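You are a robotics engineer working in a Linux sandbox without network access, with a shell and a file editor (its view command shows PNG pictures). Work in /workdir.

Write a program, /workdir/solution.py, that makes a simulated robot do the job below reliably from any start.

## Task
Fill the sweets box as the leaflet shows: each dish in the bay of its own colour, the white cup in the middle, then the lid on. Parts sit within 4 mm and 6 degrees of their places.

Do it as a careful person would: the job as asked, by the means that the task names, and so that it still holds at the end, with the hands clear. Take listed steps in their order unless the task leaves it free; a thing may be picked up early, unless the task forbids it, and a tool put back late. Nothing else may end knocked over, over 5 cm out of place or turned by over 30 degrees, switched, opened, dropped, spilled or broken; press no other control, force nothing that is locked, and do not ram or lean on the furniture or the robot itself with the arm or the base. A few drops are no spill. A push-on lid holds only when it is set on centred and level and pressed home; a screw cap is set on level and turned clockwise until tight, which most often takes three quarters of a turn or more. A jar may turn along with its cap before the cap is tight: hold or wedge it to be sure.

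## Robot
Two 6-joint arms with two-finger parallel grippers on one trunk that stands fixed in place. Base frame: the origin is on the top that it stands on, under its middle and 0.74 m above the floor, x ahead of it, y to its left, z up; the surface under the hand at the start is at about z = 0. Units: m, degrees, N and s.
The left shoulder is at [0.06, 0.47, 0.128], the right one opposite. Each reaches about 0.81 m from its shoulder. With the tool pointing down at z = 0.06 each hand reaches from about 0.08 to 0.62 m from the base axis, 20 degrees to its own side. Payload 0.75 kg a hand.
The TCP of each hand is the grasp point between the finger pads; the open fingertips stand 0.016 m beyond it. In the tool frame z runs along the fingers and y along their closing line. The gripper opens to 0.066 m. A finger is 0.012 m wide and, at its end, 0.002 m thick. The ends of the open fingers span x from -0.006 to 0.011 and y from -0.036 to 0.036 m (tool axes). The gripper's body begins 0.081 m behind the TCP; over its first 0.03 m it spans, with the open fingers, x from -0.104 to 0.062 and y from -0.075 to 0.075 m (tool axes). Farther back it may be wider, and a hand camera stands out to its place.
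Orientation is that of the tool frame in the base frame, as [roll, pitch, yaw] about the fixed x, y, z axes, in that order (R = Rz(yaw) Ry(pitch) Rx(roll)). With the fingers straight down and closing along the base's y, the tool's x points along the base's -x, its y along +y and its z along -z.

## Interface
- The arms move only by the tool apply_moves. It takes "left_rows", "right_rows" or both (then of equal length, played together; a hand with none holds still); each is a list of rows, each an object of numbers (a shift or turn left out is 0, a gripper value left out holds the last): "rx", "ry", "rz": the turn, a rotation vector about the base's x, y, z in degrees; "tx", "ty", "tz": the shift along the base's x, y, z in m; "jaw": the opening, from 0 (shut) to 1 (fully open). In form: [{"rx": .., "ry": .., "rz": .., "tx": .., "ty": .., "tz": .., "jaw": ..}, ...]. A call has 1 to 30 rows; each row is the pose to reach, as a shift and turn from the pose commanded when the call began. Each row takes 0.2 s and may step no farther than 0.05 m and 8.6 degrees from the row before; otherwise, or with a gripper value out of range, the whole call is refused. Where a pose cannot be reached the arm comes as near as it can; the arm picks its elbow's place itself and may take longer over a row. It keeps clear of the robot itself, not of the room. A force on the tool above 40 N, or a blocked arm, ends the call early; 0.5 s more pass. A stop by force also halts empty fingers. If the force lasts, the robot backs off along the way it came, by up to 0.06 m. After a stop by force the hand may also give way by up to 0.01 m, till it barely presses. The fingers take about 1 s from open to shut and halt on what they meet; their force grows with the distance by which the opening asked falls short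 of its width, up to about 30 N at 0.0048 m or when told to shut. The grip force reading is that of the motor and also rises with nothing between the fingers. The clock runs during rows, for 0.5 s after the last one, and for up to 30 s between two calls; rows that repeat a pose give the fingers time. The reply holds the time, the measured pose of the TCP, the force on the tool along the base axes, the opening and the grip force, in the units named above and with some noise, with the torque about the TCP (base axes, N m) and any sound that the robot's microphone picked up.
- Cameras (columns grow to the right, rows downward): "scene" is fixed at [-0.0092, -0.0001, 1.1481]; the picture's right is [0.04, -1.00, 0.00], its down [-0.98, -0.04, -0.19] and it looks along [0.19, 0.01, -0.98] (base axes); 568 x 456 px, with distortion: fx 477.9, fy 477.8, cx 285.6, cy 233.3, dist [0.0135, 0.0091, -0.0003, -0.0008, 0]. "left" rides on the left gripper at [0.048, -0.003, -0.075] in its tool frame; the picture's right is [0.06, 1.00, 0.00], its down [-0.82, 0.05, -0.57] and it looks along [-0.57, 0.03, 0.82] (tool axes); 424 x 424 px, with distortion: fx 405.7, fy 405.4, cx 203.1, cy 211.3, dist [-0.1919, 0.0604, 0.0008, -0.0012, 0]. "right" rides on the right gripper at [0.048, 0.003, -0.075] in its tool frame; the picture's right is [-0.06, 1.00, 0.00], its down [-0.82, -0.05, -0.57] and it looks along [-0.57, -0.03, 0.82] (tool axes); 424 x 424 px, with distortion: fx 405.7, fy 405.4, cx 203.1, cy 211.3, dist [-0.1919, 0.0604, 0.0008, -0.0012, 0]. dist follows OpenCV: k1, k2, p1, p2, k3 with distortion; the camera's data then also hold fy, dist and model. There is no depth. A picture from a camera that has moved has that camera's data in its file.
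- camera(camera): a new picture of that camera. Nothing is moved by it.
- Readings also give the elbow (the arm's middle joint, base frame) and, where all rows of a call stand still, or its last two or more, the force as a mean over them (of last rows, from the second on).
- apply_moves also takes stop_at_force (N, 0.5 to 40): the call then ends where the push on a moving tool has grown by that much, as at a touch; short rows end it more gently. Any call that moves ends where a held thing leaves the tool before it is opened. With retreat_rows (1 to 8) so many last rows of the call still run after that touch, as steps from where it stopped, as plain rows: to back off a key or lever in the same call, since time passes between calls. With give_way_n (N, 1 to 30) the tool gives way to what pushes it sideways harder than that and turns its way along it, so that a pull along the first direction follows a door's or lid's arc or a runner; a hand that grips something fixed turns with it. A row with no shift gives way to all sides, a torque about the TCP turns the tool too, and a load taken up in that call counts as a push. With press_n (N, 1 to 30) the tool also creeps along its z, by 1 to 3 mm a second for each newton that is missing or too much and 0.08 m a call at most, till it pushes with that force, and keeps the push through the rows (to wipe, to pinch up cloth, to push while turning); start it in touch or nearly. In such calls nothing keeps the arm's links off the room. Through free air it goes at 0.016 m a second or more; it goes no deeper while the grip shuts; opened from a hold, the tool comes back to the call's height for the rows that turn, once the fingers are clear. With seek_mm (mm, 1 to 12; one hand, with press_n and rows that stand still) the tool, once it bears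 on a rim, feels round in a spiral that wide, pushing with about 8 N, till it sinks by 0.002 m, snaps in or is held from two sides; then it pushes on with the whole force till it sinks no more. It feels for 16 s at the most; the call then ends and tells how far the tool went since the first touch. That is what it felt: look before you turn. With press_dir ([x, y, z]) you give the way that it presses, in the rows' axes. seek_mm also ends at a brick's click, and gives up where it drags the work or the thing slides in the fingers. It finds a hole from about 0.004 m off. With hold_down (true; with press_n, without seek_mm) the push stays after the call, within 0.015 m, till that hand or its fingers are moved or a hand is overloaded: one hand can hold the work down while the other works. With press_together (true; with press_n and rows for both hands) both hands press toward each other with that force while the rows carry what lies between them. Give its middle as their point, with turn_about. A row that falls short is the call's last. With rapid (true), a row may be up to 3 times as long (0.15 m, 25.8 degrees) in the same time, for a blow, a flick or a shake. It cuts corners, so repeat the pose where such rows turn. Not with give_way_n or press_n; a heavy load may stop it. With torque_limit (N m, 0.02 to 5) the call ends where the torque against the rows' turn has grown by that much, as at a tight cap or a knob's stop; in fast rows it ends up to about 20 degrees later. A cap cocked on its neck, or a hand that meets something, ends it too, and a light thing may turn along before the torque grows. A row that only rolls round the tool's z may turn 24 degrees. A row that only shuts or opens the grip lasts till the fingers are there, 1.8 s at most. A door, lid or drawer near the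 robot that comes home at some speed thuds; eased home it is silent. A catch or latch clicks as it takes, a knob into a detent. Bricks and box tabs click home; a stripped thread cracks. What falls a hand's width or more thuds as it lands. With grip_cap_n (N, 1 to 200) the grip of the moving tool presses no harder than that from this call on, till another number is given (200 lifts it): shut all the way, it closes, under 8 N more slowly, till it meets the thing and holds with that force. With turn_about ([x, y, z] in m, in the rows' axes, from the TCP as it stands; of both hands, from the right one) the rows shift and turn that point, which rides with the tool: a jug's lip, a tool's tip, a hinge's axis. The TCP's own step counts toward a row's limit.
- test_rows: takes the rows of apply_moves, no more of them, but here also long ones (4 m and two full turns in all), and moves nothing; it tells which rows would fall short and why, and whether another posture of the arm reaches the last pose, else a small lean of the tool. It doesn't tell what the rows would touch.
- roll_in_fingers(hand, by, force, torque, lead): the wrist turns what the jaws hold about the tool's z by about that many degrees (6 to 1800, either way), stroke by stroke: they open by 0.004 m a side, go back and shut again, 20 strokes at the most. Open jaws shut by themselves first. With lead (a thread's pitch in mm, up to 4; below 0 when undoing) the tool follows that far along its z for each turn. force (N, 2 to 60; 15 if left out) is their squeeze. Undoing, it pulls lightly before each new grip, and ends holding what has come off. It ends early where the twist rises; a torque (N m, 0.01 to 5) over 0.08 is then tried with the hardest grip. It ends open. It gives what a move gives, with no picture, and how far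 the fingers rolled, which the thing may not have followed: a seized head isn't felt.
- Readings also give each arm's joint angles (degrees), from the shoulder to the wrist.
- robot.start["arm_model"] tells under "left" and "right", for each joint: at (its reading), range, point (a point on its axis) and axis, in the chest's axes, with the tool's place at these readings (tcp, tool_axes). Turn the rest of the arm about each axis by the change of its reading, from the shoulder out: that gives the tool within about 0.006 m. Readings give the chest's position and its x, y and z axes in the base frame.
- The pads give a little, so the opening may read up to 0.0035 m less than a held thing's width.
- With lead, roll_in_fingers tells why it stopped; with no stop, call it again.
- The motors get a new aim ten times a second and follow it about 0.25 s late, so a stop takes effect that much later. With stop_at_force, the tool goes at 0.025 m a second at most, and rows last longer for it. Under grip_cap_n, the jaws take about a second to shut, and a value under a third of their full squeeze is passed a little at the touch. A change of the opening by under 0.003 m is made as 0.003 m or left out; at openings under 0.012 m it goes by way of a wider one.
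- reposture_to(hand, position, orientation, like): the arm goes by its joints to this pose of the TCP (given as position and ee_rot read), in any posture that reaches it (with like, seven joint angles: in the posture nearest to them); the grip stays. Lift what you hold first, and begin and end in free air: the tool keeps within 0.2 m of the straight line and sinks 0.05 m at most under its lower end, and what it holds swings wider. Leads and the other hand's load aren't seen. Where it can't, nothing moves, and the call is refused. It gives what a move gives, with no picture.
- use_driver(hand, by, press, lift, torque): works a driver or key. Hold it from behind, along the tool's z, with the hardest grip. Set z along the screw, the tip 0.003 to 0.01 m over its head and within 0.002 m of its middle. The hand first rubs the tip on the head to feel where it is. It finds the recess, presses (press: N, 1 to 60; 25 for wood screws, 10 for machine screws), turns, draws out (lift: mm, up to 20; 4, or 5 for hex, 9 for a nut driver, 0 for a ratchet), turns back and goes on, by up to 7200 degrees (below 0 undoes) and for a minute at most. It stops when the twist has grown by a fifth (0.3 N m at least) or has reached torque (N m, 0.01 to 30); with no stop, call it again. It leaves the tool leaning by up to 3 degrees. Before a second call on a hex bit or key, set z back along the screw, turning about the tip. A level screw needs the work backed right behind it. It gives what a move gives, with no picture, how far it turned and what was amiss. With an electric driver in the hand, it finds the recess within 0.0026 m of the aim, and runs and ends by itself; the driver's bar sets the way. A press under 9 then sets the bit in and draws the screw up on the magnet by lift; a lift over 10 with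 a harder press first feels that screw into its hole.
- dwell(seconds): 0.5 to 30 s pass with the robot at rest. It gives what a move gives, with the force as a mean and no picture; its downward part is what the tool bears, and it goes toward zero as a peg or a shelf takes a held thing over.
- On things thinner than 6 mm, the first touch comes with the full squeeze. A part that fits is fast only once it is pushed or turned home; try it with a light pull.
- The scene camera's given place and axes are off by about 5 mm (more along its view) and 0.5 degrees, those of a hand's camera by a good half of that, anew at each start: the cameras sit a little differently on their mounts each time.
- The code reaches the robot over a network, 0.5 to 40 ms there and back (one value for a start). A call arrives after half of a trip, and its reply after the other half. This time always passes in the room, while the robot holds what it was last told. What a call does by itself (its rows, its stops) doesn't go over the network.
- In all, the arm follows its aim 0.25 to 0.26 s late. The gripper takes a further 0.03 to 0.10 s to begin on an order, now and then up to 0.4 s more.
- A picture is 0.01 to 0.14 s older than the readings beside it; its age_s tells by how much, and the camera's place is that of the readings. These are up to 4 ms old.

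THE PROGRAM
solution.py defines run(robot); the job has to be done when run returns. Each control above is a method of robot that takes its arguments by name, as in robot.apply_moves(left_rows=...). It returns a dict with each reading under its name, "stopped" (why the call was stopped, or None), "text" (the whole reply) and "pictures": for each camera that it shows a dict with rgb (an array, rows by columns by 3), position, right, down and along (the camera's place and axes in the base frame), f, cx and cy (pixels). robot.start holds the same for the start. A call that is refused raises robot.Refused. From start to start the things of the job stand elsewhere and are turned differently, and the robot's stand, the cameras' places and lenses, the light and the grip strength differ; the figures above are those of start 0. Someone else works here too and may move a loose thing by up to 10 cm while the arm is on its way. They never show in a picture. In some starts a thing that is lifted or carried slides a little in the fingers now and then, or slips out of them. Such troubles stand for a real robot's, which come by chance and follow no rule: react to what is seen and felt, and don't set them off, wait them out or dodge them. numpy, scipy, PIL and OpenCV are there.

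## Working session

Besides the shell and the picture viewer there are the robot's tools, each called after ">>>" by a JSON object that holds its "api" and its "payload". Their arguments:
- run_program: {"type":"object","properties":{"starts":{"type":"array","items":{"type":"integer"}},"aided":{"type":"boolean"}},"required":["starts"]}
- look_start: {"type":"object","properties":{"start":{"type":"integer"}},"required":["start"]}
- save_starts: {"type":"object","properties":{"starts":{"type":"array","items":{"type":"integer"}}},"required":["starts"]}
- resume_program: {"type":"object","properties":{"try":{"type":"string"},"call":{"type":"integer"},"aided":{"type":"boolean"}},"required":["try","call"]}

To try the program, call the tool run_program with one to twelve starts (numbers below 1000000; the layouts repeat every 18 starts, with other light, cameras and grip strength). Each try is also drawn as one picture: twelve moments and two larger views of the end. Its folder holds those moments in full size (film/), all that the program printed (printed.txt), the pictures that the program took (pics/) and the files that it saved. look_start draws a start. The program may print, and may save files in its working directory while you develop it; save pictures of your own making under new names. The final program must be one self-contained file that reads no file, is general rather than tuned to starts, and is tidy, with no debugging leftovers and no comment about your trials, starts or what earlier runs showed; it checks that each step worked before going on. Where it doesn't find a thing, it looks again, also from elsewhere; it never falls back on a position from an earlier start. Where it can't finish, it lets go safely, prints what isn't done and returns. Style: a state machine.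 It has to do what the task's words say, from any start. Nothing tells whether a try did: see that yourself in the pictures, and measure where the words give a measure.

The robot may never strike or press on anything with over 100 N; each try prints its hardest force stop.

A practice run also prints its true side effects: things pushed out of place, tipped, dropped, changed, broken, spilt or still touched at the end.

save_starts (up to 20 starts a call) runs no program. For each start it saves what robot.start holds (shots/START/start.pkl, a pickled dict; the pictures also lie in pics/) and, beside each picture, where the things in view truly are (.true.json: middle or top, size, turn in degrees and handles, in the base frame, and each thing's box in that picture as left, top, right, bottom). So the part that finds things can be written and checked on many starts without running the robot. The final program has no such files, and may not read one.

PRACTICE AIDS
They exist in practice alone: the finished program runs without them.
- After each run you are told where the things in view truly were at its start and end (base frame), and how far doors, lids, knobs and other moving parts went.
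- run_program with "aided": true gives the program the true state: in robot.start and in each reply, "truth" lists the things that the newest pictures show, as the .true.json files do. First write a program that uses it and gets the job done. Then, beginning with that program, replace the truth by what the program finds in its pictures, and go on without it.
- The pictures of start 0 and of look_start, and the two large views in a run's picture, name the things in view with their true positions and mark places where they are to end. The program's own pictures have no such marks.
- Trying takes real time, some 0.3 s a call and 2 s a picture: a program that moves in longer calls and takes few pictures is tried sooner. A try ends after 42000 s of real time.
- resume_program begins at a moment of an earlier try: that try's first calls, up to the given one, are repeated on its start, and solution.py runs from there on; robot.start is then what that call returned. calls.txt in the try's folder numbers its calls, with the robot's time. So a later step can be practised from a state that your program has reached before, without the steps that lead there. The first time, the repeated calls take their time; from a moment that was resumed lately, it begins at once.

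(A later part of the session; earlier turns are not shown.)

```bash
cd /workdir/dev; python summ.py 020; for s in 38 19 47 48 49 50 51 52; do echo $s $(grep -c ' lead ' ../runs/020_start$s/notes.txt) $(grep -m1 'STATE choose' ../runs/020_start$s/notes.txt); done; grep -nE 'STATE (grip|recover|find|approach)|plan|STOP|grip |spot' ../runs/020_start52/notes.txt | tail -52 | cut -c1-150
```

```text
020_start19 tries [1, 2, 1, 1, 1, 2, 1, 1] t 656.9 | seat xy 1.8 z -0.4..1.8 (0.1) tilt 0.6 yaw 0.4 | leaflet 0.72 362:STOP[stopped in row 4 (left hand): the held thing left the t] 363:recover:blue 368:find:blue 875:relay:pink 947:find:pink
020_start38 tries [1, 1, 2, 1, 1, 1, 1, 1] t 653.9 | seat xy 1.7 z -0.5..1.8 (0.1) tilt 0.9 yaw 0.4 | leaflet 0.67 268:weak:red:0.76677316 313:weak:box:0.7060519 457:LOST:green 459:find:green 885:weak:box:0.6958955 1214:weak:lid:0.73913044 1269:weak:lid:0.75714284
020_start47 tries [3, 1, 1, 1, 1, 1, 1, 1] t 594.4 | seat xy 1.1 z -0.5..1.5 (0.2) tilt 0.6 yaw 0.3 | 101:relay:red 179:find:red 247:STOP[stopped in row 5 (right hand): the held thing left the ] 248:recover:red 255:find:red
020_start48 tries [2, 1, 1, 1, 2, 2, 1, 2] t 649.6 | seat xy 1.0 z -0.9..1.2 (0.2) tilt 1.9 yaw 0.6 | 101:relay:red 181:find:red 513:weak:green:0.7987421 745:relay:yellow 823:find:yellow 946:relay:pink 1035:find:pink 1428:LOST:lid 1430:find:lid
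020_start49 tries [1, 1, 1, 1, 1, 1, 1, 1] t 480.8 | seat xy 1.5 z -0.6..1.9 (0.1) tilt 0.6 yaw 0.5 | 
020_start50 tries [2, 1, 1, 2, 1, 1, 1, 1] t 580.8 | seat xy 1.5 z -0.8..1.5 (0.3) tilt 0.5 yaw 0.4 | 554:relay:purple 669:find:purple
020_start51 tries [1, 1, 1, 2, 1, 2, 1, 1] t 573.9 | seat xy 1.8 z -0.2..1.9 (0.2) tilt 0.4 yaw 0.3 | 500:relay:purple 572:find:purple 883:relay:pink 952:find:pink
020_start52 tries [1, 1, 1, 1, 1, 3, 1, 4] t 743.9 | seat xy 1.2 z -0.5..2.0 (0.0) tilt 0.5 yaw 0.6 | 987:relay:pink 1000:LOST:pink 1002:find:pink 1012:relay:pink 1091:find:pink 1368:weak:box:0.7923784 1463:STOP[stopped in row 6 (right hand): the held thing left the ] 1464:recover:lid 1469:find:lid 1525:STOP[stopped in row 6 (right hand): the held thing left the ] 1526:recover:lid 1529:find:lid 1579:STOP[stopped in row 6 (right hand): the held thing left the ] 1580:recover:lid 1585:find:lid
38 22 187 STATE choose None left 231.50
19 30 195 STATE choose None right 193.00
47 12 100 STATE choose None right 76.90
48 14 100 STATE choose None right 75.00
49 9 94 STATE choose None right 73.50
50 9 92 STATE choose None right 71.00
51 11 96 STATE choose None right 74.30
52 26 158 STATE choose None right 152.70
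265:796 plan yellow left 3.33 [0.0, -24.0, 0.0] seat
268:813 STATE approach yellow left 403.50
281:854 STATE grip yellow left 419.30
282:856 grip 50.40 27.10
330:987 plan pink left 3.0 [0.0, 0.0, 0.0] [100.0, -80.0, 30.0]
331:988 STATE approach pink left 455.10
335:1002 STATE find pink left 462.60
337:1009 spot pink 1.0 86 [326.2, 202.7, 41.7] 66.64 0.67
339:1012 plan pink left 3.0 [0.0, 0.0, 0.0] [100.0, -80.0, 30.0]
340:1013 STATE approach pink left 467.10
347:1034 STATE grip pink left 474.30
348:1036 grip 50.40 26.70
365:1091 STATE find pink left 499.40
367:1102 spot pink 0.96732026 148 [98.8, -69.2, 24.5] -28.74 0.63
369:1105 plan pink right 0.05 [0.0, 0.0, 0.0] seat
372:1114 STATE approach pink right 523.00
379:1137 STATE grip pink right 534.10
380:1139 grip 50.40 26.50
410:1224 spot box 0.9661781 857 [359.1, -59.7, -5.2] -1.47 1.15
436:1269 plan white right 0.00 [0.0, 0.0, 0.0] seat
439:1278 STATE approach white right 567.60
446:1299 STATE grip white right 577.70
447:1301 grip 50.40 26.70
476:1381 spot box 0.9231579 877 [359.4, -59.6, -5.1] -1.41 1.19
506:1433 plan lid right 0.00 [0.0, 0.0, 0.0] seat
509:1440 STATE approach lid right 612.60
516:1459 STATE grip lid right 620.90
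517:1461 grip 25.20 27.30
518:1463 STOP stopped in row 6 (right hand): the held thing left the tool; the commanded pose is now the measured one
519:1464 STATE recover lid right 625.00
520:1469 STATE find lid right 628.60
522:1474 spot lid 0.95532644 278 [390.5, -410.4, 62.2] 21.11 0.88
524:1477 plan lid right 0.00 [0.0, 0.0, 0.0] seat
527:1484 STATE approach lid right 637.80
540:1521 STATE grip lid right 649.40
541:1523 grip 25.20 26.90
542:1525 STOP stopped in row 6 (right hand): the held thing left the tool; the commanded pose is now the measured one
543:1526 STATE recover lid right 653.20
544:1529 STATE find lid right 655.60
546:1534 spot lid 0.9581882 275 [390.5, -411.3, 62.4] 21.72 0.93
548:1537 plan lid right 0.00 [0.0, 0.0, 0.0] seat
551:1544 STATE approach lid right 663.30
562:1575 STATE grip lid right 675.40
563:1577 grip 25.20 27.00
564:1579 STOP stopped in row 6 (right hand): the held thing left the tool; the commanded pose is now the measured one
565:1580 STATE recover lid right 679.60
566:1585 STATE find lid right 683.00
568:1590 spot lid 0.9308176 296 [386.6, -409.8, 62.8] 24.33 0.82
570:1593 plan lid right 0.12 [0.0, 0.0, 0.0] seat
573:1600 STATE approach lid right 691.80
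582:1625 STATE grip lid right 701.80
583:1627 grip 25.20 26.60
```

View /workdir/runs/020_start38/film.png

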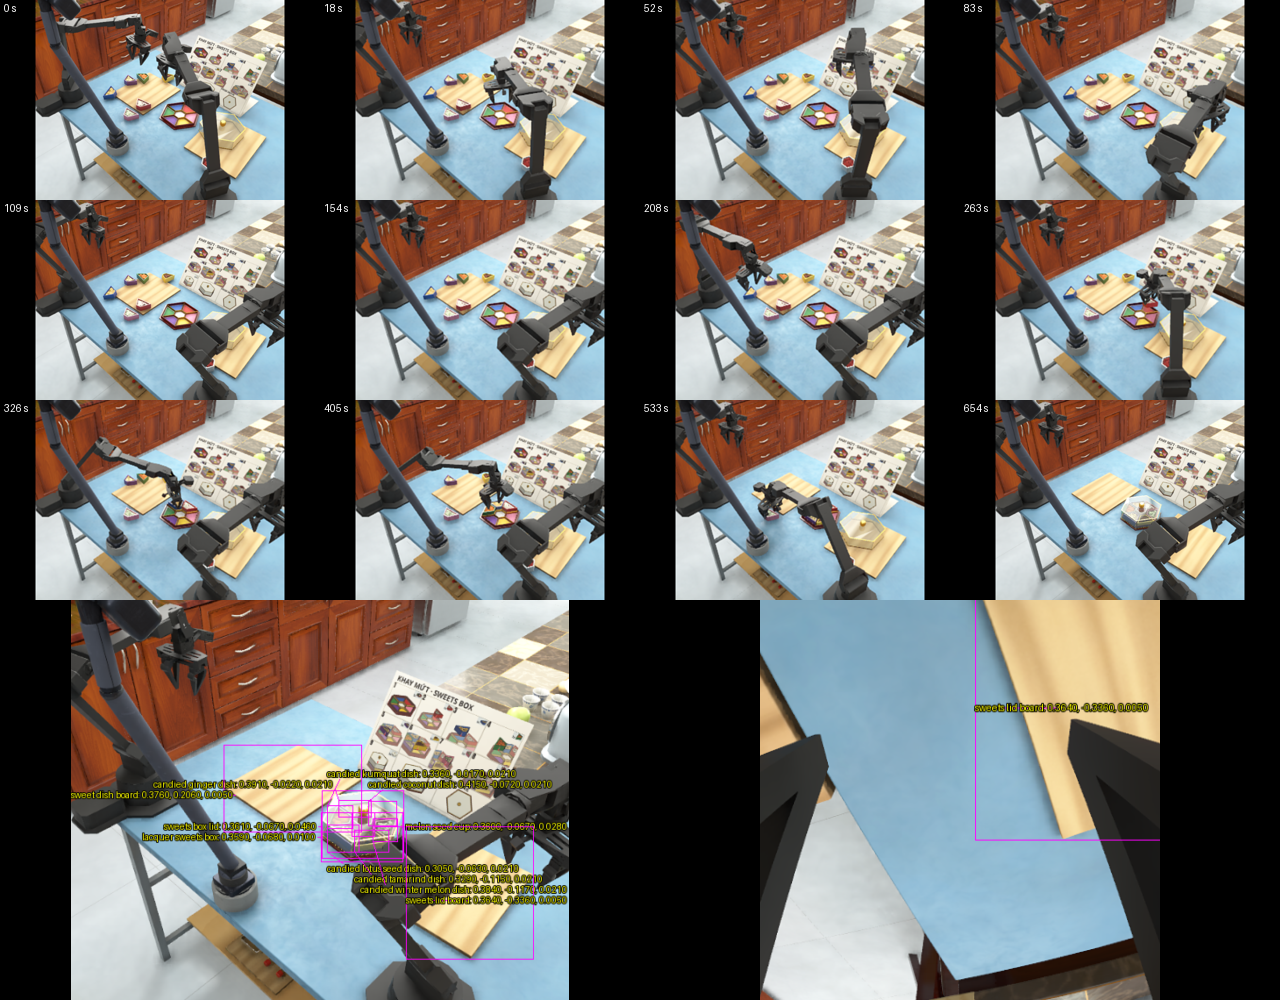

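```bash
cd /workdir/dev; cat t30.py; python t30.py 020_start52 1455-1470 | cut -c1-220; python t30.py 020_start52 1518-1530 | cut -c1-220;  python t30.py 020_start52 1572-1584 | cut -c1-220; python t30.py 020_start52 1622-1634 | cut -c1-220; for s in 38 19 52; do echo; echo $s; grep -E ' (lead|spot) ' ../runs/020_start$s/notes.txt | head -48 | cut -c1-75 | awk '$1<200'; done; python show.py 020_start52 1457,1473,1519,1573,1623,1632 0.95
```

```text
import pickle,sys,numpy as np
r=sys.argv[1]; a,b=map(int,sys.argv[2].split('-'))
L=pickle.load(open(f'/workdir/runs/{r}/log.pkl','rb'))
for i in range(a,min(b,len(L))):
    e=L[i]
    if e[0]=='note': print(i,e[1][:170])
    if e[0]=='move':
        s=e[1]; R=e[4]; row=e[2]
        print(i,'  move',s[0],e[3],'cmd',np.round([row[k]*1000 for k in('tx','ty','tz')],1),np.round([row[k] for k in('rx','ry','rz')],1),row.get('jaw',''),'pos',np.round(np.array(R[s+'_position'])*1000,1),'F',R[s+'_wrist_force'],'w',R[s+'_width'],R[s+'_grasp_force'],R['stopped'] or '')
1456 track lid 1.0 131 moved [-0.5, 0.5, 0.0] [0.1, -0.0, 0.3]
1458 off 0 [-0.1, 1.6, 0.0] [0.4, -0.1, -0.2]
1459 STATE grip lid right 620.90
1460   move r 2 cmd [0. 0. 0.] [0. 0. 0.] 0.0 pos [ 392.2 -413.8   85.7] F [-1.0, 0.1, 4.2] w 0.0252 27.3 
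1461 grip 25.20 27.30
1462   move r 6 cmd [ 0.7  0.1 43.3] [ 0.2 -0.9 -0. ]  pos [ 390.7 -413.6  118.7] F [3.4, 0.8, 1.7] w 0.0 21.6 stopped in row 6 (right hand): the held thing left the tool; the commanded pose is now the measured one
1463 STOP stopped in row 6 (right hand): the held thing left the tool; the commanded pose is now the measured one
1464 STATE recover lid right 625.00
1465   move r 1 cmd [0. 0. 0.] [0. 0. 0.]  pos [ 390.6 -413.6  118.6] F [2.9, 0.6, 1.5] w 0.0 20.5 
1466   move r 2 cmd [0. 0. 0.] [0. 0. 0.] 1.0 pos [ 390.6 -413.6  118.6] F [3.0, 0.9, 0.9] w 0.0659 0.1 
1467   move r 3 cmd [-0.2 -0.1 11. ] [-0.3  1.3 -0.1]  pos [ 389.6 -414.   127.3] F [-7.2, -2.3, -4.1] w 0.0659 0.1 
1469 STATE find lid right 628.60
1518 track lid 1.0 132 moved [-0.2, 0.2, -0.2] [0.0, 0.0, -0.1]
1520 off 0 [0.1, 1.1, 0.9] [0.1, -0.6, 0.4]
1521 STATE grip lid right 649.40
1522   move r 2 cmd [0. 0. 0.] [0. 0. 0.] 0.0 pos [ 388.8 -408.5   85.7] F [-5.8, -0.9, -0.9] w 0.0252 26.9 
1523 grip 25.20 26.90
1524   move r 6 cmd [ 0.9  0.2 42.4] [ 0.2 -1.1 -0. ]  pos [ 390.9 -408.6  122.4] F [2.9, 1.9, 2.4] w 0.0 21.2 stopped in row 6 (right hand): the held thing left the tool; the commanded pose is now the measured one
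1525 STOP stopped in row 6 (right hand): the held thing left the tool; the commanded pose is now the measured one
1526 STATE recover lid right 653.20
1527   move r 1 cmd [0. 0. 0.] [0. 0. 0.]  pos [ 390.8 -408.6  122.3] F [2.6, 1.5, 1.6] w 0.0 21.6 
1528   move r 2 cmd [0. 0. 0.] [0. 0. 0.] 1.0 pos [ 390.8 -408.6  122.2] F [4.3, 1.2, 2.5] w 0.0657 0.0 
1529 STATE find lid right 655.60
1572 track lid 0.99230766 129 moved [-0.1, 0.2, -0.0] [0.0, 0.0, -0.0]
1574 off 0 [-0.3, -1.8, 0.1] [0.1, -0.4, -0.2]
1575 STATE grip lid right 675.40
1576   move r 2 cmd [0. 0. 0.] [0. 0. 0.] 0.0 pos [ 388.2 -403.5   85.7] F [4.9, 0.6, 9.8] w 0.0252 27.0 
1577 grip 25.20 27.00
1578   move r 6 cmd [ 0.7  0.1 43.2] [ 0.2 -0.9 -0. ]  pos [ 385.  -404.4  119.8] F [3.1, 1.6, 1.1] w 0.0 19.7 stopped in row 6 (right hand): the held thing left the tool; the commanded pose is now the measured one
1579 STOP stopped in row 6 (right hand): the held thing left the tool; the commanded pose is now the measured one
1580 STATE recover lid right 679.60
1581   move r 1 cmd [0. 0. 0.] [0. 0. 0.]  pos [ 385.  -404.4  119.7] F [3.0, 0.8, 1.9] w 0.0 19.9 
1582   move r 2 cmd [0. 0. 0.] [0. 0. 0.] 1.0 pos [ 385.5 -404.6  119.6] F [4.2, 1.5, 3.1] w 0.0659 0.0 
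1583   move r 2 cmd [-0.2 -0.1 10. ] [-0.3  1.2 -0.1]  pos [ 383.5 -404.8  127.1] F [-7.4, -2.2, -4.3] w 0.0659 0.1 
1622 track lid 0.99242425 131 moved [-0.0, 0.2, 0.3] [0.0, 0.1, -0.1]
1624 off 0 [1.5, 0.4, 0.1] [0.1, -0.4, -0.2]
1625 STATE grip lid right 701.80
1626   move r 2 cmd [0. 0. 0.] [0. 0. 0.] 0.0 pos [ 378.6 -403.8   86.8] F [5.2, 1.6, 0.7] w 0.0252 26.6 
1627 grip 25.20 26.60
1628   move r 6 cmd [-0. -0. 35.] [-0.   0.2 -0. ]  pos [ 376.9 -404.5  117. ] F [0.8, 0.7, -10.5] w 0.0252 26.9 
1631 track lid 0.89855075 62 moved [-1.1, -1.1, -0.0] [0.1, -0.2, -0.3]
1633 STATE deliver lid right 705.10

38
13 lead box 0 0.77 0 [339.0, -54.0, 0.0]
17 spot box 0.9459459 560 [346.4, -57.6, -1.9] -4.87 4.07
22 spot box 0.9028926 437 [346.3, -54.8, 1.3] -4.82 3.25
27 spot box 0.95247936 461 [344.5, -58.7, -3.2] -4.80 3.85
31 spot box 0.942268 457 [352.3, -58.1, 0.6] -1.71 0.58
40 spot box 0.9624724 436 [373.6, -64.6, 2.8] 1.09 3.04
45 spot box 0.9631783 497 [378.5, -70.2, -2.7] 1.41 3.53
49 spot box 0.95728153 493 [358.9, -71.9, -3.3] -3.35 0.27
64 lead white 0 0.67 0 [225.0, 84.0, 49.0]
70 spot red 0.9655172 140 [255.7, 116.1, 40.4] 10.69 0.46
72 spot pink 0.9929578 141 [166.9, 110.5, 30.1] 6.44 0.73
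74 lead white 1 0.54 0 [171.0, -354.0, 49.0]
82 spot white 0.9384164 102 [183.6, -364.1, 46.1] -1.09 12.85
84 lead lid 0 0.58 0 [426.0, 135.0, 59.8]
92 spot green 0.83146065 74 [449.2, 302.7, 22.2] 166.90 16.03
94 lead lid 1 0.56 0 [240.0, -138.0, 59.8]
103 lead lid 2 0.40 0 [297.0, -162.0, 59.8]
107 lead lid 3 0.35 0 [471.0, 90.0, 59.8]
113 lead lid 4 0.37 0 [489.0, 204.0, 59.8]
117 spot yellow 0.98275864 114 [550.5, 208.9, 37.9] -86.20 8.78
119 lead lid 5 0.58 1 [426.0, 135.0, 59.8]
123 lead lid 6 0.55 1 [240.0, -138.0, 59.8]
129 lead lid 7 0.29 0 [320.0, 84.0, 30.0]
135 lead lid 8 0.29 0 [320.0, 252.0, 30.0]
139 spot purple 0.9230769 132 [360.8, 338.0, 41.3] -2.66 0.59
141 lead lid 9 0.29 0 [500.0, -84.0, 30.0]
147 lead lid 10 0.34 0 [525.0, 105.0, 59.8]
153 lead lid 11 0.29 0 [320.0, -84.0, 30.0]
159 lead lid 12 0.29 0 [140.0, 84.0, 30.0]
165 lead lid 13 0.31 0 [279.0, -45.0, 59.8]
169 lead lid 14 0.70 0 [393.0, -300.0, 59.8]
177 spot lid 0.9121622 270 [388.5, -291.5, 65.4] 33.46 0.49
179 lead blue 0 0.84 0 [195.0, 318.0, 36.0]
185 spot blue 0.97761196 131 [210.9, 316.0, 37.9] 111.00 9.59

19
13 lead box 0 0.60 0 [327.0, -42.0, 0.0]
17 spot red 0.9770115 85 [286.9, 104.2, 30.6] 106.37 1.92
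19 spot box 0.97164464 514 [316.2, -71.0, -2.9] -0.77 2.18
24 spot box 0.95238096 480 [318.1, -71.4, -5.2] -0.74 2.15
29 spot box 0.9363296 500 [318.5, -71.4, -3.1] -0.77 1.80
33 spot box 0.92927307 473 [314.3, -66.9, -3.5] -1.00 0.33
42 spot box 0.9710145 469 [302.5, -80.0, 1.0] 0.30 1.59
47 spot box 0.98501873 526 [304.0, -80.0, 1.9] 0.26 1.72
51 spot box 0.97565544 521 [303.6, -74.6, -1.1] -0.20 0.23
60 lead blue 0 0.71 0 [225.0, 315.0, 36.0]
64 spot purple 0.95652175 88 [362.1, 357.7, 33.8] -68.84 9.96
66 spot yellow 0.99 99 [350.5, 231.4, 39.5] 48.49 0.29
68 spot blue 1.0 136 [205.9, 281.1, 35.5] 40.61 13.71
70 lead pink 0 0.74 0 [180.0, 144.0, 36.0]
74 spot pink 0.98675495 149 [172.7, 125.3, 29.6] 163.85 0.32
76 lead lid 0 0.64 0 [291.0, 186.0, 59.8]
80 lead lid 1 0.46 0 [342.0, 111.0, 59.8]
87 lead lid 2 0.40 0 [288.0, 279.0, 59.8]
91 lead lid 3 0.64 1 [291.0, 186.0, 59.8]
95 lead lid 4 0.37 0 [216.0, 255.0, 59.8]
99 lead lid 5 0.34 0 [366.0, -237.0, 59.8]
105 spot white 0.9714286 68 [505.2, -91.1, 48.0] 27.87 1.02
107 lead lid 6 0.34 0 [258.0, -162.0, 59.8]
111 lead lid 7 0.29 0 [140.0, 252.0, 30.0]
117 lead lid 8 0.29 0 [140.0, 84.0, 30.0]
121 lead lid 9 0.29 0 [500.0, 252.0, 30.0]
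125 spot green 0.94736844 144 [504.6, 201.2, 40.1] 80.04 0.24
127 lead lid 10 0.30 0 [420.0, 303.0, 59.8]
131 lead lid 11 0.33 0 [351.0, 285.0, 59.8]
135 lead lid 12 0.29 0 [500.0, 84.0, 30.0]
139 lead lid 13 0.32 0 [615.0, -153.0, 59.8]
145 lead lid 14 0.29 0 [320.0, 420.0, 30.0]
151 lead lid 15 0.29 0 [320.0, -84.0, 30.0]
157 lead lid 16 0.29 0 [140.0, 420.0, 30.0]
163 lead lid 17 0.28 0 [140.0, -84.0, 30.0]
169 lead lid 18 0.28 0 [500.0, 420.0, 30.0]
175 lead lid 19 0.28 0 [500.0, -84.0, 30.0]
181 lead lid 20 0.28 0 [140.0, -252.0, 30.0]
185 lead lid 21 0.28 0 [500.0, -252.0, 30.0]
189 lead lid 22 0.27 0 [320.0, -420.0, 30.0]
193 spot lid 0.98253274 225 [415.4, -445.0, 68.7] 32.97 4.87

52
13 lead box 0 0.81 0 [336.0, -51.0, 0.0]
17 spot box 0.96360487 556 [366.3, -66.4, -0.3] 0.74 3.98
22 spot box 0.9468691 499 [365.9, -71.1, -5.5] 0.63 4.48
27 spot box 0.9227872 490 [366.5, -65.9, 1.4] 0.69 3.93
31 spot box 0.7009901 354 [356.5, -67.8, 3.9] -3.25 1.34
40 spot box 0.9725159 460 [365.1, -55.1, -3.8] -0.95 4.47
45 spot box 0.96617335 457 [361.1, -54.5, -10.9] -1.14 4.67
49 spot box 0.97463 461 [357.6, -66.2, -4.3] 0.69 0.27
54 lead purple 0 0.88 0 [159.0, 60.0, 36.0]
58 spot purple 0.992126 126 [178.4, 33.8, 30.6] 7.90 0.46
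60 lead green 0 0.53 0 [447.0, 288.0, 36.0]
64 spot yellow 1.0 114 [386.6, 366.3, 33.4] -87.42 0.35
66 spot green 1.0 138 [458.8, 272.7, 43.0] 40.38 0.50
68 lead blue 0 0.68 0 [162.0, 54.0, 36.0]
72 lead blue 1 0.42 0 [201.0, 111.0, 36.0]
79 lead blue 2 0.68 1 [162.0, 54.0, 36.0]
83 lead blue 3 0.31 0 [357.0, 201.0, 36.0]
87 spot pink 0.993007 142 [355.7, 121.6, 42.4] 65.98 0.31
89 lead blue 4 0.29 0 [140.0, -84.0, 30.0]
95 lead blue 5 0.29 0 [320.0, 84.0, 30.0]
101 lead blue 6 0.29 0 [140.0, 252.0, 30.0]
105 spot red 1.0 128 [195.3, 247.1, 32.0] 20.60 0.29
107 lead blue 7 0.29 0 [342.0, -174.0, 36.0]
113 lead blue 8 0.30 0 [384.0, -291.0, 36.0]
117 lead blue 9 0.29 0 [320.0, -84.0, 30.0]
121 lead blue 10 0.29 0 [320.0, 252.0, 30.0]
127 lead blue 11 0.39 0 [261.0, 312.0, 36.0]
131 spot blue 1.0 146 [260.4, 364.9, 37.9] 113.24 12.55
133 lead white 0 0.87 0 [207.0, -237.0, 49.0]
139 spot white 0.9830508 116 [230.8, -257.5, 49.3] -2.09 0.71
141 lead lid 0 0.64 0 [375.0, -246.0, 59.8]
145 lead lid 1 0.63 0 [288.0, -249.0, 59.8]
152 lead lid 2 0.64 0 [372.0, -381.0, 59.8]
156 spot lid 0.9589905 304 [396.6, -412.2, 62.3] 21.65 1.07
```

View /tmp/a.png

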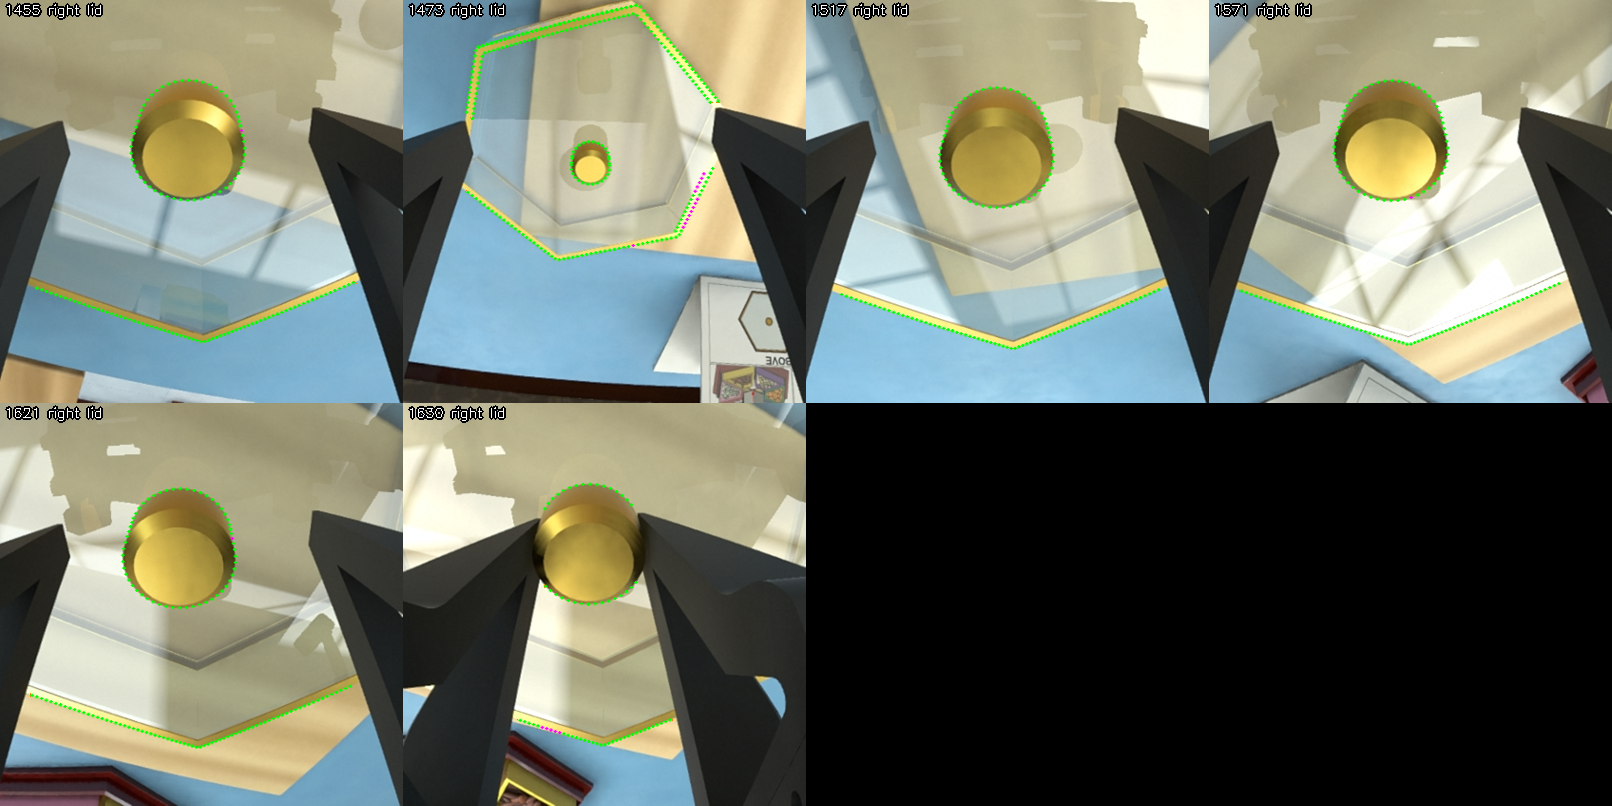

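```bash
cd /workdir/runs; for d in 01[3-9]_* 020_*; do [ -f $d/printed.txt ] && echo $(grep -c 'left the tool' $d/printed.txt); done | sort -n | uniq -c; cat 01[3-9]_*/printed.txt 020_*/printed.txt | grep Interrupted | sed -E 's/row [0-9]+ \((left|right) hand\)//' | cut -c1-90 | sort | uniq -c; cat 01[5-9]_*/notes.txt 020_*/notes.txt | grep 'SEAT lid' | python -c "
import sys,re,numpy as np
S=np.array([[float(x) for x in re.findall(r'-?[\d.]+',l.split('lid')[1])] for l in sys.stdin]); print(len(S),np.percentile(S[:,2],[0,10,50,90,100]),np.percentile(np.hypot(S[:,0],S[:,1]),[50,90,100]),np.percentile(np.hypot(S[:,3],S[:,4]),[50,90,100]))"; df -h /workdir | tail -1; du -sh /workdir/runs
```

```text
     41 0
     10 1
      3 2
      1 3
      7 Interrupted in step 'deliver': stopped in : the held thing left the tool; the commanded po
     12 Interrupted in step 'grip': stopped in : the held thing left the tool; the commanded pose 
      2 Interrupted in step 'set_down': stopped in : the force on the tool passed its limit at 40 
44 [1.2 1.5 1.8 2.1 2.4] [0.68896359 1.26254545 2.06155281] [0.31622777 0.50990195 0.63245553]
/dev/vda        252G  2.7G   79G   4% /
1.2G	/workdir/runs
```

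>>> {"api": "run_program", "payload": {"starts": [53,54,55,56,57,58,59,60,61,62]}}

```text
start 53: the program ran to its end; ended at 569 s after 405 calls; force stops 0; side effects: none; picture: runs/021_start53/film.png
truly, at the start (base frame, m): lacquer sweets box middle [0.337, -0.056, 0.01], turned -90.0 degrees; candied coconut dish middle [0.469, 0.215, 0.025], turned -77.0 degrees; candied ginger dish middle [0.227, 0.344, 0.023], turned -46.0 degrees; candied kumquat dish middle [0.479, 0.106, 0.025], turned 96.0 degrees; candied lotus seed dish middle [0.35, 0.305, 0.025], turned 106.0 degrees; candied tamarind dish middle [0.521, 0.333, 0.025], turned 21.0 degrees; candied winter melon dish middle [0.169, 0.144, 0.015], turned -146.0 degrees; melon seed cup middle [0.493, -0.13, 0.022], turned -118.0 degrees; sweets box lid middle [0.412, -0.392, 0.05], turned -100.0 degrees; sweet dish board middle [0.375, 0.2, 0.005], turned -90.0 degrees; sweets box leaflet middle [0.651, -0.039, 0.133], turned -90.0 degrees; sweets lid board middle [0.355, -0.373, 0.005], turned -100.0 degrees
truly, at the end (base frame, m): lacquer sweets box middle [0.34, -0.056, 0.01], turned -89.0 degrees; candied coconut dish middle [0.396, -0.056, 0.021], turned -89.0 degrees; candied ginger dish middle [0.368, -0.008, 0.021], turned -29.0 degrees; candied kumquat dish middle [0.311, -0.008, 0.021], turned 31.0 degrees; candied lotus seed dish middle [0.285, -0.057, 0.021], turned 91.0 degrees; candied tamarind dish middle [0.314, -0.106, 0.021], turned 151.0 degrees; candied winter melon dish middle [0.371, -0.104, 0.021], turned -149.0 degrees; melon seed cup middle [0.341, -0.056, 0.028], turned -150.0 degrees; sweets box lid middle [0.341, -0.055, 0.046], turned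 -89.0 degrees; sweets lid board middle [0.355, -0.373, 0.005], turned -100.0 degrees; sweet dish board middle [0.375, 0.2, 0.005], turned -90.0 degrees
Interrupted in step 'grip': stopped in row 6 (left hand): the held thing left the tool; the commanded pose is now the measured one
The box is filled and its lid is on.
tries [1, 2, 1, 1, 1, 1, 1, 1] t 568.6

start 54: the program ran to its end; ended at 566 s after 413 calls; force stops 0; side effects: none; picture: runs/021_start54/film.png
truly, at the start (base frame, m): lacquer sweets box middle [0.323, -0.035, 0.01], turned -88.0 degrees; candied coconut dish middle [0.125, 0.288, 0.015], turned -54.0 degrees; candied ginger dish middle [0.121, 0.142, 0.015], turned -93.0 degrees; candied kumquat dish middle [0.405, 0.188, 0.025], turned 90.0 degrees; candied lotus seed dish middle [0.284, 0.409, 0.02], turned -20.0 degrees; candied tamarind dish middle [0.427, 0.322, 0.025], turned 68.0 degrees; candied winter melon dish middle [0.266, 0.219, 0.025], turned -158.0 degrees; melon seed cup middle [0.408, -0.207, 0.032], turned 98.0 degrees; sweets box lid middle [0.31, -0.415, 0.05], turned -176.0 degrees; sweet dish board middle [0.325, 0.25, 0.005], turned -90.0 degrees; sweets box leaflet middle [0.615, 0.011, 0.133], turned -91.0 degrees; sweets lid board middle [0.302, -0.325, 0.005], turned -82.0 degrees
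truly, at the end (base frame, m): lacquer sweets box middle [0.323, -0.038, 0.01], turned -87.0 degrees; candied coconut dish middle [0.379, -0.037, 0.021], turned -87.0 degrees; candied ginger dish middle [0.348, 0.011, 0.021], turned -27.0 degrees; candied kumquat dish middle [0.293, 0.008, 0.021], turned 33.0 degrees; candied lotus seed dish middle [0.266, -0.04, 0.021], turned 93.0 degrees; candied tamarind dish middle [0.298, -0.087, 0.021], turned 153.0 degrees; candied winter melon dish middle [0.353, -0.086, 0.021], turned -147.0 degrees; melon seed cup middle [0.323, -0.038, 0.028], turned 93.0 degrees; sweets box lid middle [0.323, -0.038, 0.046], turned -147.0 degrees; sweets lid board middle [0.302, -0.325, 0.005], turned -82.0 degrees; sweet dish board middle [0.325, 0.25, 0.005], turned -90.0 degrees; cake box leaflet middle [0.03, -0.851, 0.133], turned 0.0 degrees
The box is filled and its lid is on.
tries [1, 1, 1, 2, 1, 2, 1, 1] t 566.5

start 55: the program ran to its end; ended at 576 s after 417 calls; force stops 0; side effects: none; picture: runs/021_start55/film.png
truly, at the start (base frame, m): lacquer sweets box middle [0.308, -0.067, 0.01], turned -89.0 degrees; candied coconut dish middle [0.275, 0.104, 0.025], turned 18.0 degrees; candied ginger dish middle [0.209, 0.286, 0.021], turned -50.0 degrees; candied kumquat dish middle [0.499, 0.204, 0.025], turned -9.0 degrees; candied lotus seed dish middle [0.359, 0.364, 0.019], turned -158.0 degrees; candied tamarind dish middle [0.35, 0.24, 0.025], turned -40.0 degrees; candied winter melon dish middle [0.174, 0.13, 0.015], turned 75.0 degrees; melon seed cup middle [0.5, -0.083, 0.022], turned 179.0 degrees; sweets box lid middle [0.418, -0.434, 0.049], turned -175.0 degrees; sweet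 dish board middle [0.375, 0.2, 0.005], turned -90.0 degrees; sweets lid board middle [0.337, -0.338, 0.005], turned -87.0 degrees; sweets box leaflet middle [0.645, -0.096, 0.133], turned -91.0 degrees
truly, at the end (base frame, m): lacquer sweets box middle [0.309, -0.072, 0.01], turned -89.0 degrees; candied coconut dish middle [0.366, -0.072, 0.021], turned -89.0 degrees; candied ginger dish middle [0.337, -0.023, 0.021], turned -29.0 degrees; candied kumquat dish middle [0.281, -0.025, 0.021], turned 31.0 degrees; candied lotus seed dish middle [0.253, -0.074, 0.021], turned 91.0 degrees; candied tamarind dish middle [0.283, -0.12, 0.021], turned 151.0 degrees; candied winter melon dish middle [0.338, -0.121, 0.021], turned -149.0 degrees; melon seed cup middle [0.31, -0.072, 0.028], turned 151.0 degrees; sweets box lid middle [0.31, -0.072, 0.046], turned -149.0 degrees; sweets lid board middle [0.337, -0.338, 0.005], turned -87.0 degrees; sweet dish board middle [0.375, 0.2, 0.005], turned -90.0 degrees
The box is filled and its lid is on.
tries [1, 1, 1, 1, 2, 2, 1, 1] t 576.3

start 56: the program ran to its end; ended at 488 s after 354 calls; force stops 0; side effects: none; picture: runs/021_start56/film.png
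truly, at the start (base frame, m): lacquer sweets box middle [0.358, -0.061, 0.01], turned -94.0 degrees; candied coconut dish middle [0.257, 0.12, 0.025], turned -80.0 degrees; candied ginger dish middle [0.215, 0.318, 0.023], turned 20.0 degrees; candied kumquat dish middle [0.445, 0.299, 0.025], turned 76.0 degrees; candied lotus seed dish middle [0.36, 0.336, 0.025], turned -94.0 degrees; candied tamarind dish middle [0.546, 0.206, 0.022], turned -178.0 degrees; candied winter melon dish middle [0.169, 0.116, 0.015], turned -85.0 degrees; melon seed cup middle [0.189, -0.36, 0.026], turned -93.0 degrees; sweets box lid middle [0.39, -0.29, 0.05], turned 1.0 degrees; sweet dish board middle [0.376, 0.206, 0.005], turned -90.0 degrees; sweets box leaflet middle [0.659, -0.084, 0.133], turned -91.0 degrees; sweets lid board middle [0.364, -0.336, 0.005], turned -86.0 degrees
truly, at the end (base frame, m): lacquer sweets box middle [0.359, -0.073, 0.01], turned -95.0 degrees; candied coconut dish middle [0.416, -0.077, 0.021], turned -95.0 degrees; candied ginger dish middle [0.391, -0.027, 0.021], turned -34.0 degrees; candied kumquat dish middle [0.336, -0.023, 0.021], turned 25.0 degrees; candied lotus seed dish middle [0.304, -0.068, 0.021], turned 85.0 degrees; candied tamarind dish middle [0.328, -0.12, 0.021], turned 146.0 degrees; candied winter melon dish middle [0.384, -0.123, 0.021], turned -155.0 degrees; melon seed cup middle [0.36, -0.073, 0.028], turned -154.0 degrees; sweets box lid middle [0.361, -0.073, 0.046], turned 26.0 degrees; sweets lid board middle [0.364, -0.336, 0.005], turned -86.0 degrees; sweet dish board middle [0.376, 0.206, 0.005], turned -90.0 degrees
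The box is filled and its lid is on.
tries [1, 1, 1, 1, 1, 1, 1, 1] t 488.1

start 57: the program ran to its end; ended at 531 s after 376 calls; force stops 0; side effects: none; picture: runs/021_start57/film.png
truly, at the start (base frame, m): lacquer sweets box middle [0.353, -0.057, 0.01], turned -92.0 degrees; candied coconut dish middle [0.2, 0.15, 0.02], turned 98.0 degrees; candied ginger dish middle [0.373, 0.256, 0.025], turned 5.0 degrees; candied kumquat dish middle [0.316, 0.141, 0.025], turned -166.0 degrees; candied lotus seed dish middle [0.475, 0.372, 0.022], turned -56.0 degrees; candied tamarind dish middle [0.291, 0.373, 0.02], turned -16.0 degrees; candied winter melon dish middle [0.167, -0.006, 0.015], turned -167.0 degrees; melon seed cup middle [0.201, -0.238, 0.027], turned 152.0 degrees; sweets box lid middle [0.425, -0.34, 0.05], turned -90.0 degrees; sweet dish board middle [0.368, 0.218, 0.005], turned -87.0 degrees; sweets lid board middle [0.375, -0.34, 0.005], turned -90.0 degrees; sweets box leaflet middle [0.65, -0.075, 0.133], turned -92.0 degrees
truly, at the end (base frame, m): lacquer sweets box middle [0.357, -0.059, 0.01], turned -93.0 degrees; candied coconut dish middle [0.412, -0.062, 0.021], turned -93.0 degrees; candied ginger dish middle [0.388, -0.013, 0.021], turned -33.0 degrees; candied kumquat dish middle [0.333, -0.009, 0.021], turned 27.0 degrees; candied lotus seed dish middle [0.302, -0.056, 0.021], turned 87.0 degrees; candied tamarind dish middle [0.328, -0.108, 0.021], turned 147.0 degrees; candied winter melon dish middle [0.383, -0.108, 0.021], turned -152.0 degrees; melon seed cup middle [0.358, -0.059, 0.028], turned 147.0 degrees; sweets box lid middle [0.359, -0.058, 0.046], turned -33.0 degrees;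 sweets lid board middle [0.375, -0.34, 0.005], turned -90.0 degrees; sweet dish board middle [0.368, 0.218, 0.005], turned -87.0 degrees
Interrupted in step 'grip': stopped in row 5 (right hand): the held thing left the tool; the commanded pose is now the measured one
The box is filled and its lid is on.
tries [1, 1, 1, 1, 1, 1, 2, 1] t 530.7

start 58: the program ran to its end; ended at 860 s after 524 calls; force stops 0; side effects: none; picture: runs/021_start58/film.png
truly, at the start (base frame, m): lacquer sweets box middle [0.327, -0.061, 0.01], turned -87.0 degrees; candied coconut dish middle [0.163, 0.008, 0.015], turned -127.0 degrees; candied ginger dish middle [0.448, 0.266, 0.025], turned 78.0 degrees; candied kumquat dish middle [0.479, 0.078, 0.023], turned 78.0 degrees; candied lotus seed dish middle [0.337, 0.312, 0.025], turned -21.0 degrees; candied tamarind dish middle [0.547, 0.285, 0.02], turned 50.0 degrees; candied winter melon dish middle [0.313, 0.138, 0.025], turned 16.0 degrees; melon seed cup middle [0.249, -0.358, 0.032], turned -118.0 degrees; sweets box lid middle [0.42, -0.331, 0.05], turned -88.0 degrees; sweet dish board middle [0.373, 0.219, 0.005], turned -90.0 degrees; sweets lid board middle [0.37, -0.333, 0.005], turned -88.0 degrees; sweets box leaflet middle [0.65, -0.064, 0.133], turned -92.0 degrees
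truly, at the end (base frame, m): lacquer sweets box middle [0.325, -0.066, 0.01], turned -87.0 degrees; candied coconut dish middle [0.382, -0.062, 0.021], turned -87.0 degrees; candied ginger dish middle [0.351, -0.015, 0.021], turned -27.0 degrees; candied kumquat dish middle [0.295, -0.018, 0.021], turned 33.0 degrees; candied lotus seed dish middle [0.268, -0.07, 0.021], turned 93.0 degrees; candied tamarind dish middle [0.3, -0.117, 0.021], turned 153.0 degrees; candied winter melon dish middle [0.356, -0.112, 0.021], turned -148.0 degrees; melon seed cup middle [0.325, -0.065, 0.043], turned -125.0 degrees; sweets box lid middle [0.42, -0.331, 0.05], turned -88.0 degrees; sweets lid board middle [0.37, -0.333, 0.005], turned -88.0 degrees; sweet dish board middle [0.373, 0.219, 0.005], turned -90.0 degrees
Interrupted in step 'grip': stopped in row 6 (right hand): the held thing left the tool; the commanded pose is now the measured one
Interrupted in step 'deliver': stopped in row 18 (right hand): the held thing left the tool; the commanded pose is now the measured one
Not in place: the white cup, the lid
tries [1, 1, 3, 2, 2, 2, 9, 0] t 860.0

start 59: the program ran to its end; ended at 570 s after 404 calls; force stops 0; side effects: none; picture: runs/021_start59/film.png
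truly, at the start (base frame, m): lacquer sweets box middle [0.276, -0.051, 0.01], turned -83.0 degrees; candied coconut dish middle [0.496, 0.258, 0.022], turned -17.0 degrees; candied ginger dish middle [0.245, 0.335, 0.025], turned -49.0 degrees; candied kumquat dish middle [0.444, -0.026, 0.015], turned -80.0 degrees; candied lotus seed dish middle [0.368, 0.206, 0.025], turned -6.0 degrees; candied tamarind dish middle [0.217, 0.219, 0.025], turned 15.0 degrees; candied winter melon dish middle [0.422, 0.403, 0.02], turned -173.0 degrees; melon seed cup middle [0.171, -0.348, 0.032], turned 70.0 degrees; sweets box lid middle [0.349, -0.392, 0.05], turned -106.0 degrees; sweet dish board middle [0.325, 0.25, 0.005], turned -90.0 degrees; sweets box leaflet middle [0.596, -0.042, 0.133], turned -88.0 degrees; sweets lid board middle [0.312, -0.321, 0.005], turned -89.0 degrees
truly, at the end (base frame, m): lacquer sweets box middle [0.273, -0.051, 0.01], turned -84.0 degrees; candied coconut dish middle [0.329, -0.046, 0.021], turned -84.0 degrees; candied ginger dish middle [0.296, -0.001, 0.021], turned -24.0 degrees; candied kumquat dish middle [0.239, -0.006, 0.021], turned 36.0 degrees; candied lotus seed dish middle [0.217, -0.057, 0.021], turned 96.0 degrees; candied tamarind dish middle [0.251, -0.102, 0.021], turned 156.0 degrees; candied winter melon dish middle [0.305, -0.097, 0.021], turned -144.0 degrees; melon seed cup middle [0.274, -0.05, 0.028], turned 36.0 degrees; sweets box lid middle [0.273, -0.05, 0.046], turned -24.0 degrees; sweets lid board middle [0.312, -0.321, 0.005], turned -89.0 degrees; sweet dish board middle [0.325, 0.25, 0.005], turned -90.0 degrees
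The box is filled and its lid is on.
tries [1, 1, 2, 1, 1, 2, 1, 1] t 570.5

start 60: the program ran to its end; ended at 619 s after 440 calls; force stops 0; side effects: none; picture: runs/021_start60/film.png
truly, at the start (base frame, m): lacquer sweets box middle [0.316, -0.073, 0.01], turned -89.0 degrees; candied coconut dish middle [0.238, 0.098, 0.025], turned 167.0 degrees; candied ginger dish middle [0.223, 0.356, 0.02], turned 164.0 degrees; candied kumquat dish middle [0.416, 0.201, 0.025], turned -76.0 degrees; candied lotus seed dish middle [0.349, 0.337, 0.024], turned 108.0 degrees; candied tamarind dish middle [0.453, 0.345, 0.023], turned -34.0 degrees; candied winter melon dish middle [0.135, 0.075, 0.015], turned 104.0 degrees; melon seed cup middle [0.225, -0.274, 0.032], turned -20.0 degrees; sweets box lid middle [0.367, -0.353, 0.05], turned -88.0 degrees; sweet dish board middle [0.325, 0.2, 0.005], turned -90.0 degrees; sweets box leaflet middle [0.601, -0.043, 0.133], turned -90.0 degrees; sweets lid board middle [0.317, -0.354, 0.005], turned -88.0 degrees
truly, at the end (base frame, m): lacquer sweets box middle [0.317, -0.073, 0.01], turned -89.0 degrees; candied coconut dish middle [0.374, -0.074, 0.021], turned -89.0 degrees; candied ginger dish middle [0.346, -0.024, 0.021], turned -29.0 degrees; candied kumquat dish middle [0.289, -0.025, 0.021], turned 31.0 degrees; candied lotus seed dish middle [0.26, -0.073, 0.021], turned 90.0 degrees; candied tamarind dish middle [0.29, -0.123, 0.021], turned 151.0 degrees; candied winter melon dish middle [0.346, -0.121, 0.021], turned -149.0 degrees; melon seed cup middle [0.317, -0.073, 0.028], turned -29.0 degrees; sweets box lid middle [0.318, -0.072, 0.046], turned -89.0 degrees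; sweets lid board middle [0.317, -0.354, 0.005], turned -88.0 degrees; sweet dish board middle [0.325, 0.2, 0.005], turned -90.0 degrees
Interrupted in step 'grip': stopped in row 6 (right hand): the held thing left the tool; the commanded pose is now the measured one
Interrupted in step 'recover': stopped in row 1 (right hand): the held thing left the tool; the commanded pose is now the measured one
The box is filled and its lid is on.
tries [1, 1, 1, 1, 1, 2, 2, 2] t 618.5

start 61: the program ran to its end; ended at 566 s after 406 calls; force stops 0; side effects: none; picture: runs/021_start61/film.png
truly, at the start (base frame, m): lacquer sweets box middle [0.329, -0.06, 0.01], turned -95.0 degrees; candied coconut dish middle [0.472, 0.134, 0.025], turned -106.0 degrees; candied ginger dish middle [0.368, 0.122, 0.025], turned 61.0 degrees; candied kumquat dish middle [0.479, -0.05, 0.015], turned -82.0 degrees; candied lotus seed dish middle [0.181, 0.237, 0.019], turned -49.0 degrees; candied tamarind dish middle [0.457, 0.306, 0.025], turned 156.0 degrees; candied winter melon dish middle [0.231, 0.36, 0.021], turned 1.0 degrees; melon seed cup middle [0.162, -0.284, 0.022], turned -54.0 degrees; sweets box lid middle [0.393, -0.402, 0.05], turned 91.0 degrees; sweet dish board middle [0.368, 0.213, 0.005], turned -91.0 degrees; sweets lid board middle [0.36, -0.362, 0.005], turned -83.0 degrees; sweets box leaflet middle [0.664, -0.051, 0.133], turned -90.0 degrees
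truly, at the end (base frame, m): lacquer sweets box middle [0.331, -0.064, 0.01], turned -93.0 degrees; candied coconut dish middle [0.386, -0.067, 0.021], turned -93.0 degrees; candied ginger dish middle [0.362, -0.018, 0.021], turned -32.0 degrees; candied kumquat dish middle [0.307, -0.013, 0.021], turned 26.0 degrees; candied lotus seed dish middle [0.276, -0.061, 0.021], turned 87.0 degrees; candied tamarind dish middle [0.302, -0.112, 0.021], turned 147.0 degrees; candied winter melon dish middle [0.357, -0.114, 0.021], turned -153.0 degrees; melon seed cup middle [0.332, -0.064, 0.028], turned -93.0 degrees; sweets box lid middle [0.332, -0.062, 0.046], turned 87.0 degrees; sweets lid board middle [0.36, -0.362, 0.005], turned -83.0 degrees; sweet dish board middle [0.368, 0.213, 0.005], turned -91.0 degrees
The box is filled and its lid is on.
tries [1, 1, 1, 1, 1, 2, 1, 1] t 565.8

start 62: the program ran to its end; ended at 571 s after 383 calls; force stops 0; side effects: none; picture: runs/021_start62/film.png
truly, at the start (base frame, m): lacquer sweets box middle [0.335, -0.07, 0.01], turned -90.0 degrees; candied coconut dish middle [0.23, 0.261, 0.025], turned 163.0 degrees; candied ginger dish middle [0.193, 0.072, 0.015], turned 84.0 degrees; candied kumquat dish middle [0.261, 0.166, 0.025], turned -174.0 degrees; candied lotus seed dish middle [0.357, 0.258, 0.025], turned 92.0 degrees; candied tamarind dish middle [0.484, 0.273, 0.025], turned 148.0 degrees; candied winter melon dish middle [0.187, -0.141, 0.015], turned 69.0 degrees; melon seed cup middle [0.196, -0.295, 0.027], turned -39.0 degrees; sweets box lid middle [0.415, -0.34, 0.05], turned -90.0 degrees; sweet dish board middle [0.37, 0.196, 0.005], turned -88.0 degrees; sweets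 lid board middle [0.365, -0.339, 0.005], turned -90.0 degrees; sweets box leaflet middle [0.653, -0.095, 0.133], turned -91.0 degrees
truly, at the end (base frame, m): lacquer sweets box middle [0.337, -0.074, 0.01], turned -90.0 degrees; candied coconut dish middle [0.392, -0.075, 0.021], turned -90.0 degrees; candied ginger dish middle [0.367, -0.025, 0.021], turned -30.0 degrees; candied kumquat dish middle [0.31, -0.026, 0.021], turned 29.0 degrees; candied lotus seed dish middle [0.281, -0.073, 0.021], turned 90.0 degrees; candied tamarind dish middle [0.309, -0.123, 0.021], turned 150.0 degrees; candied winter melon dish middle [0.366, -0.122, 0.021], turned -151.0 degrees; melon seed cup middle [0.337, -0.075, 0.028], turned -90.0 degrees; sweets box lid middle [0.338, -0.073, 0.046], turned -90.0 degrees; sweets lid board middle [0.365, -0.339, 0.005], turned -90.0 degrees; sweet dish board middle [0.37, 0.196, 0.005], turned -88.0 degrees
The box is filled and its lid is on.
tries [1, 2, 1, 1, 1, 1, 1, 1] t 571.1
```

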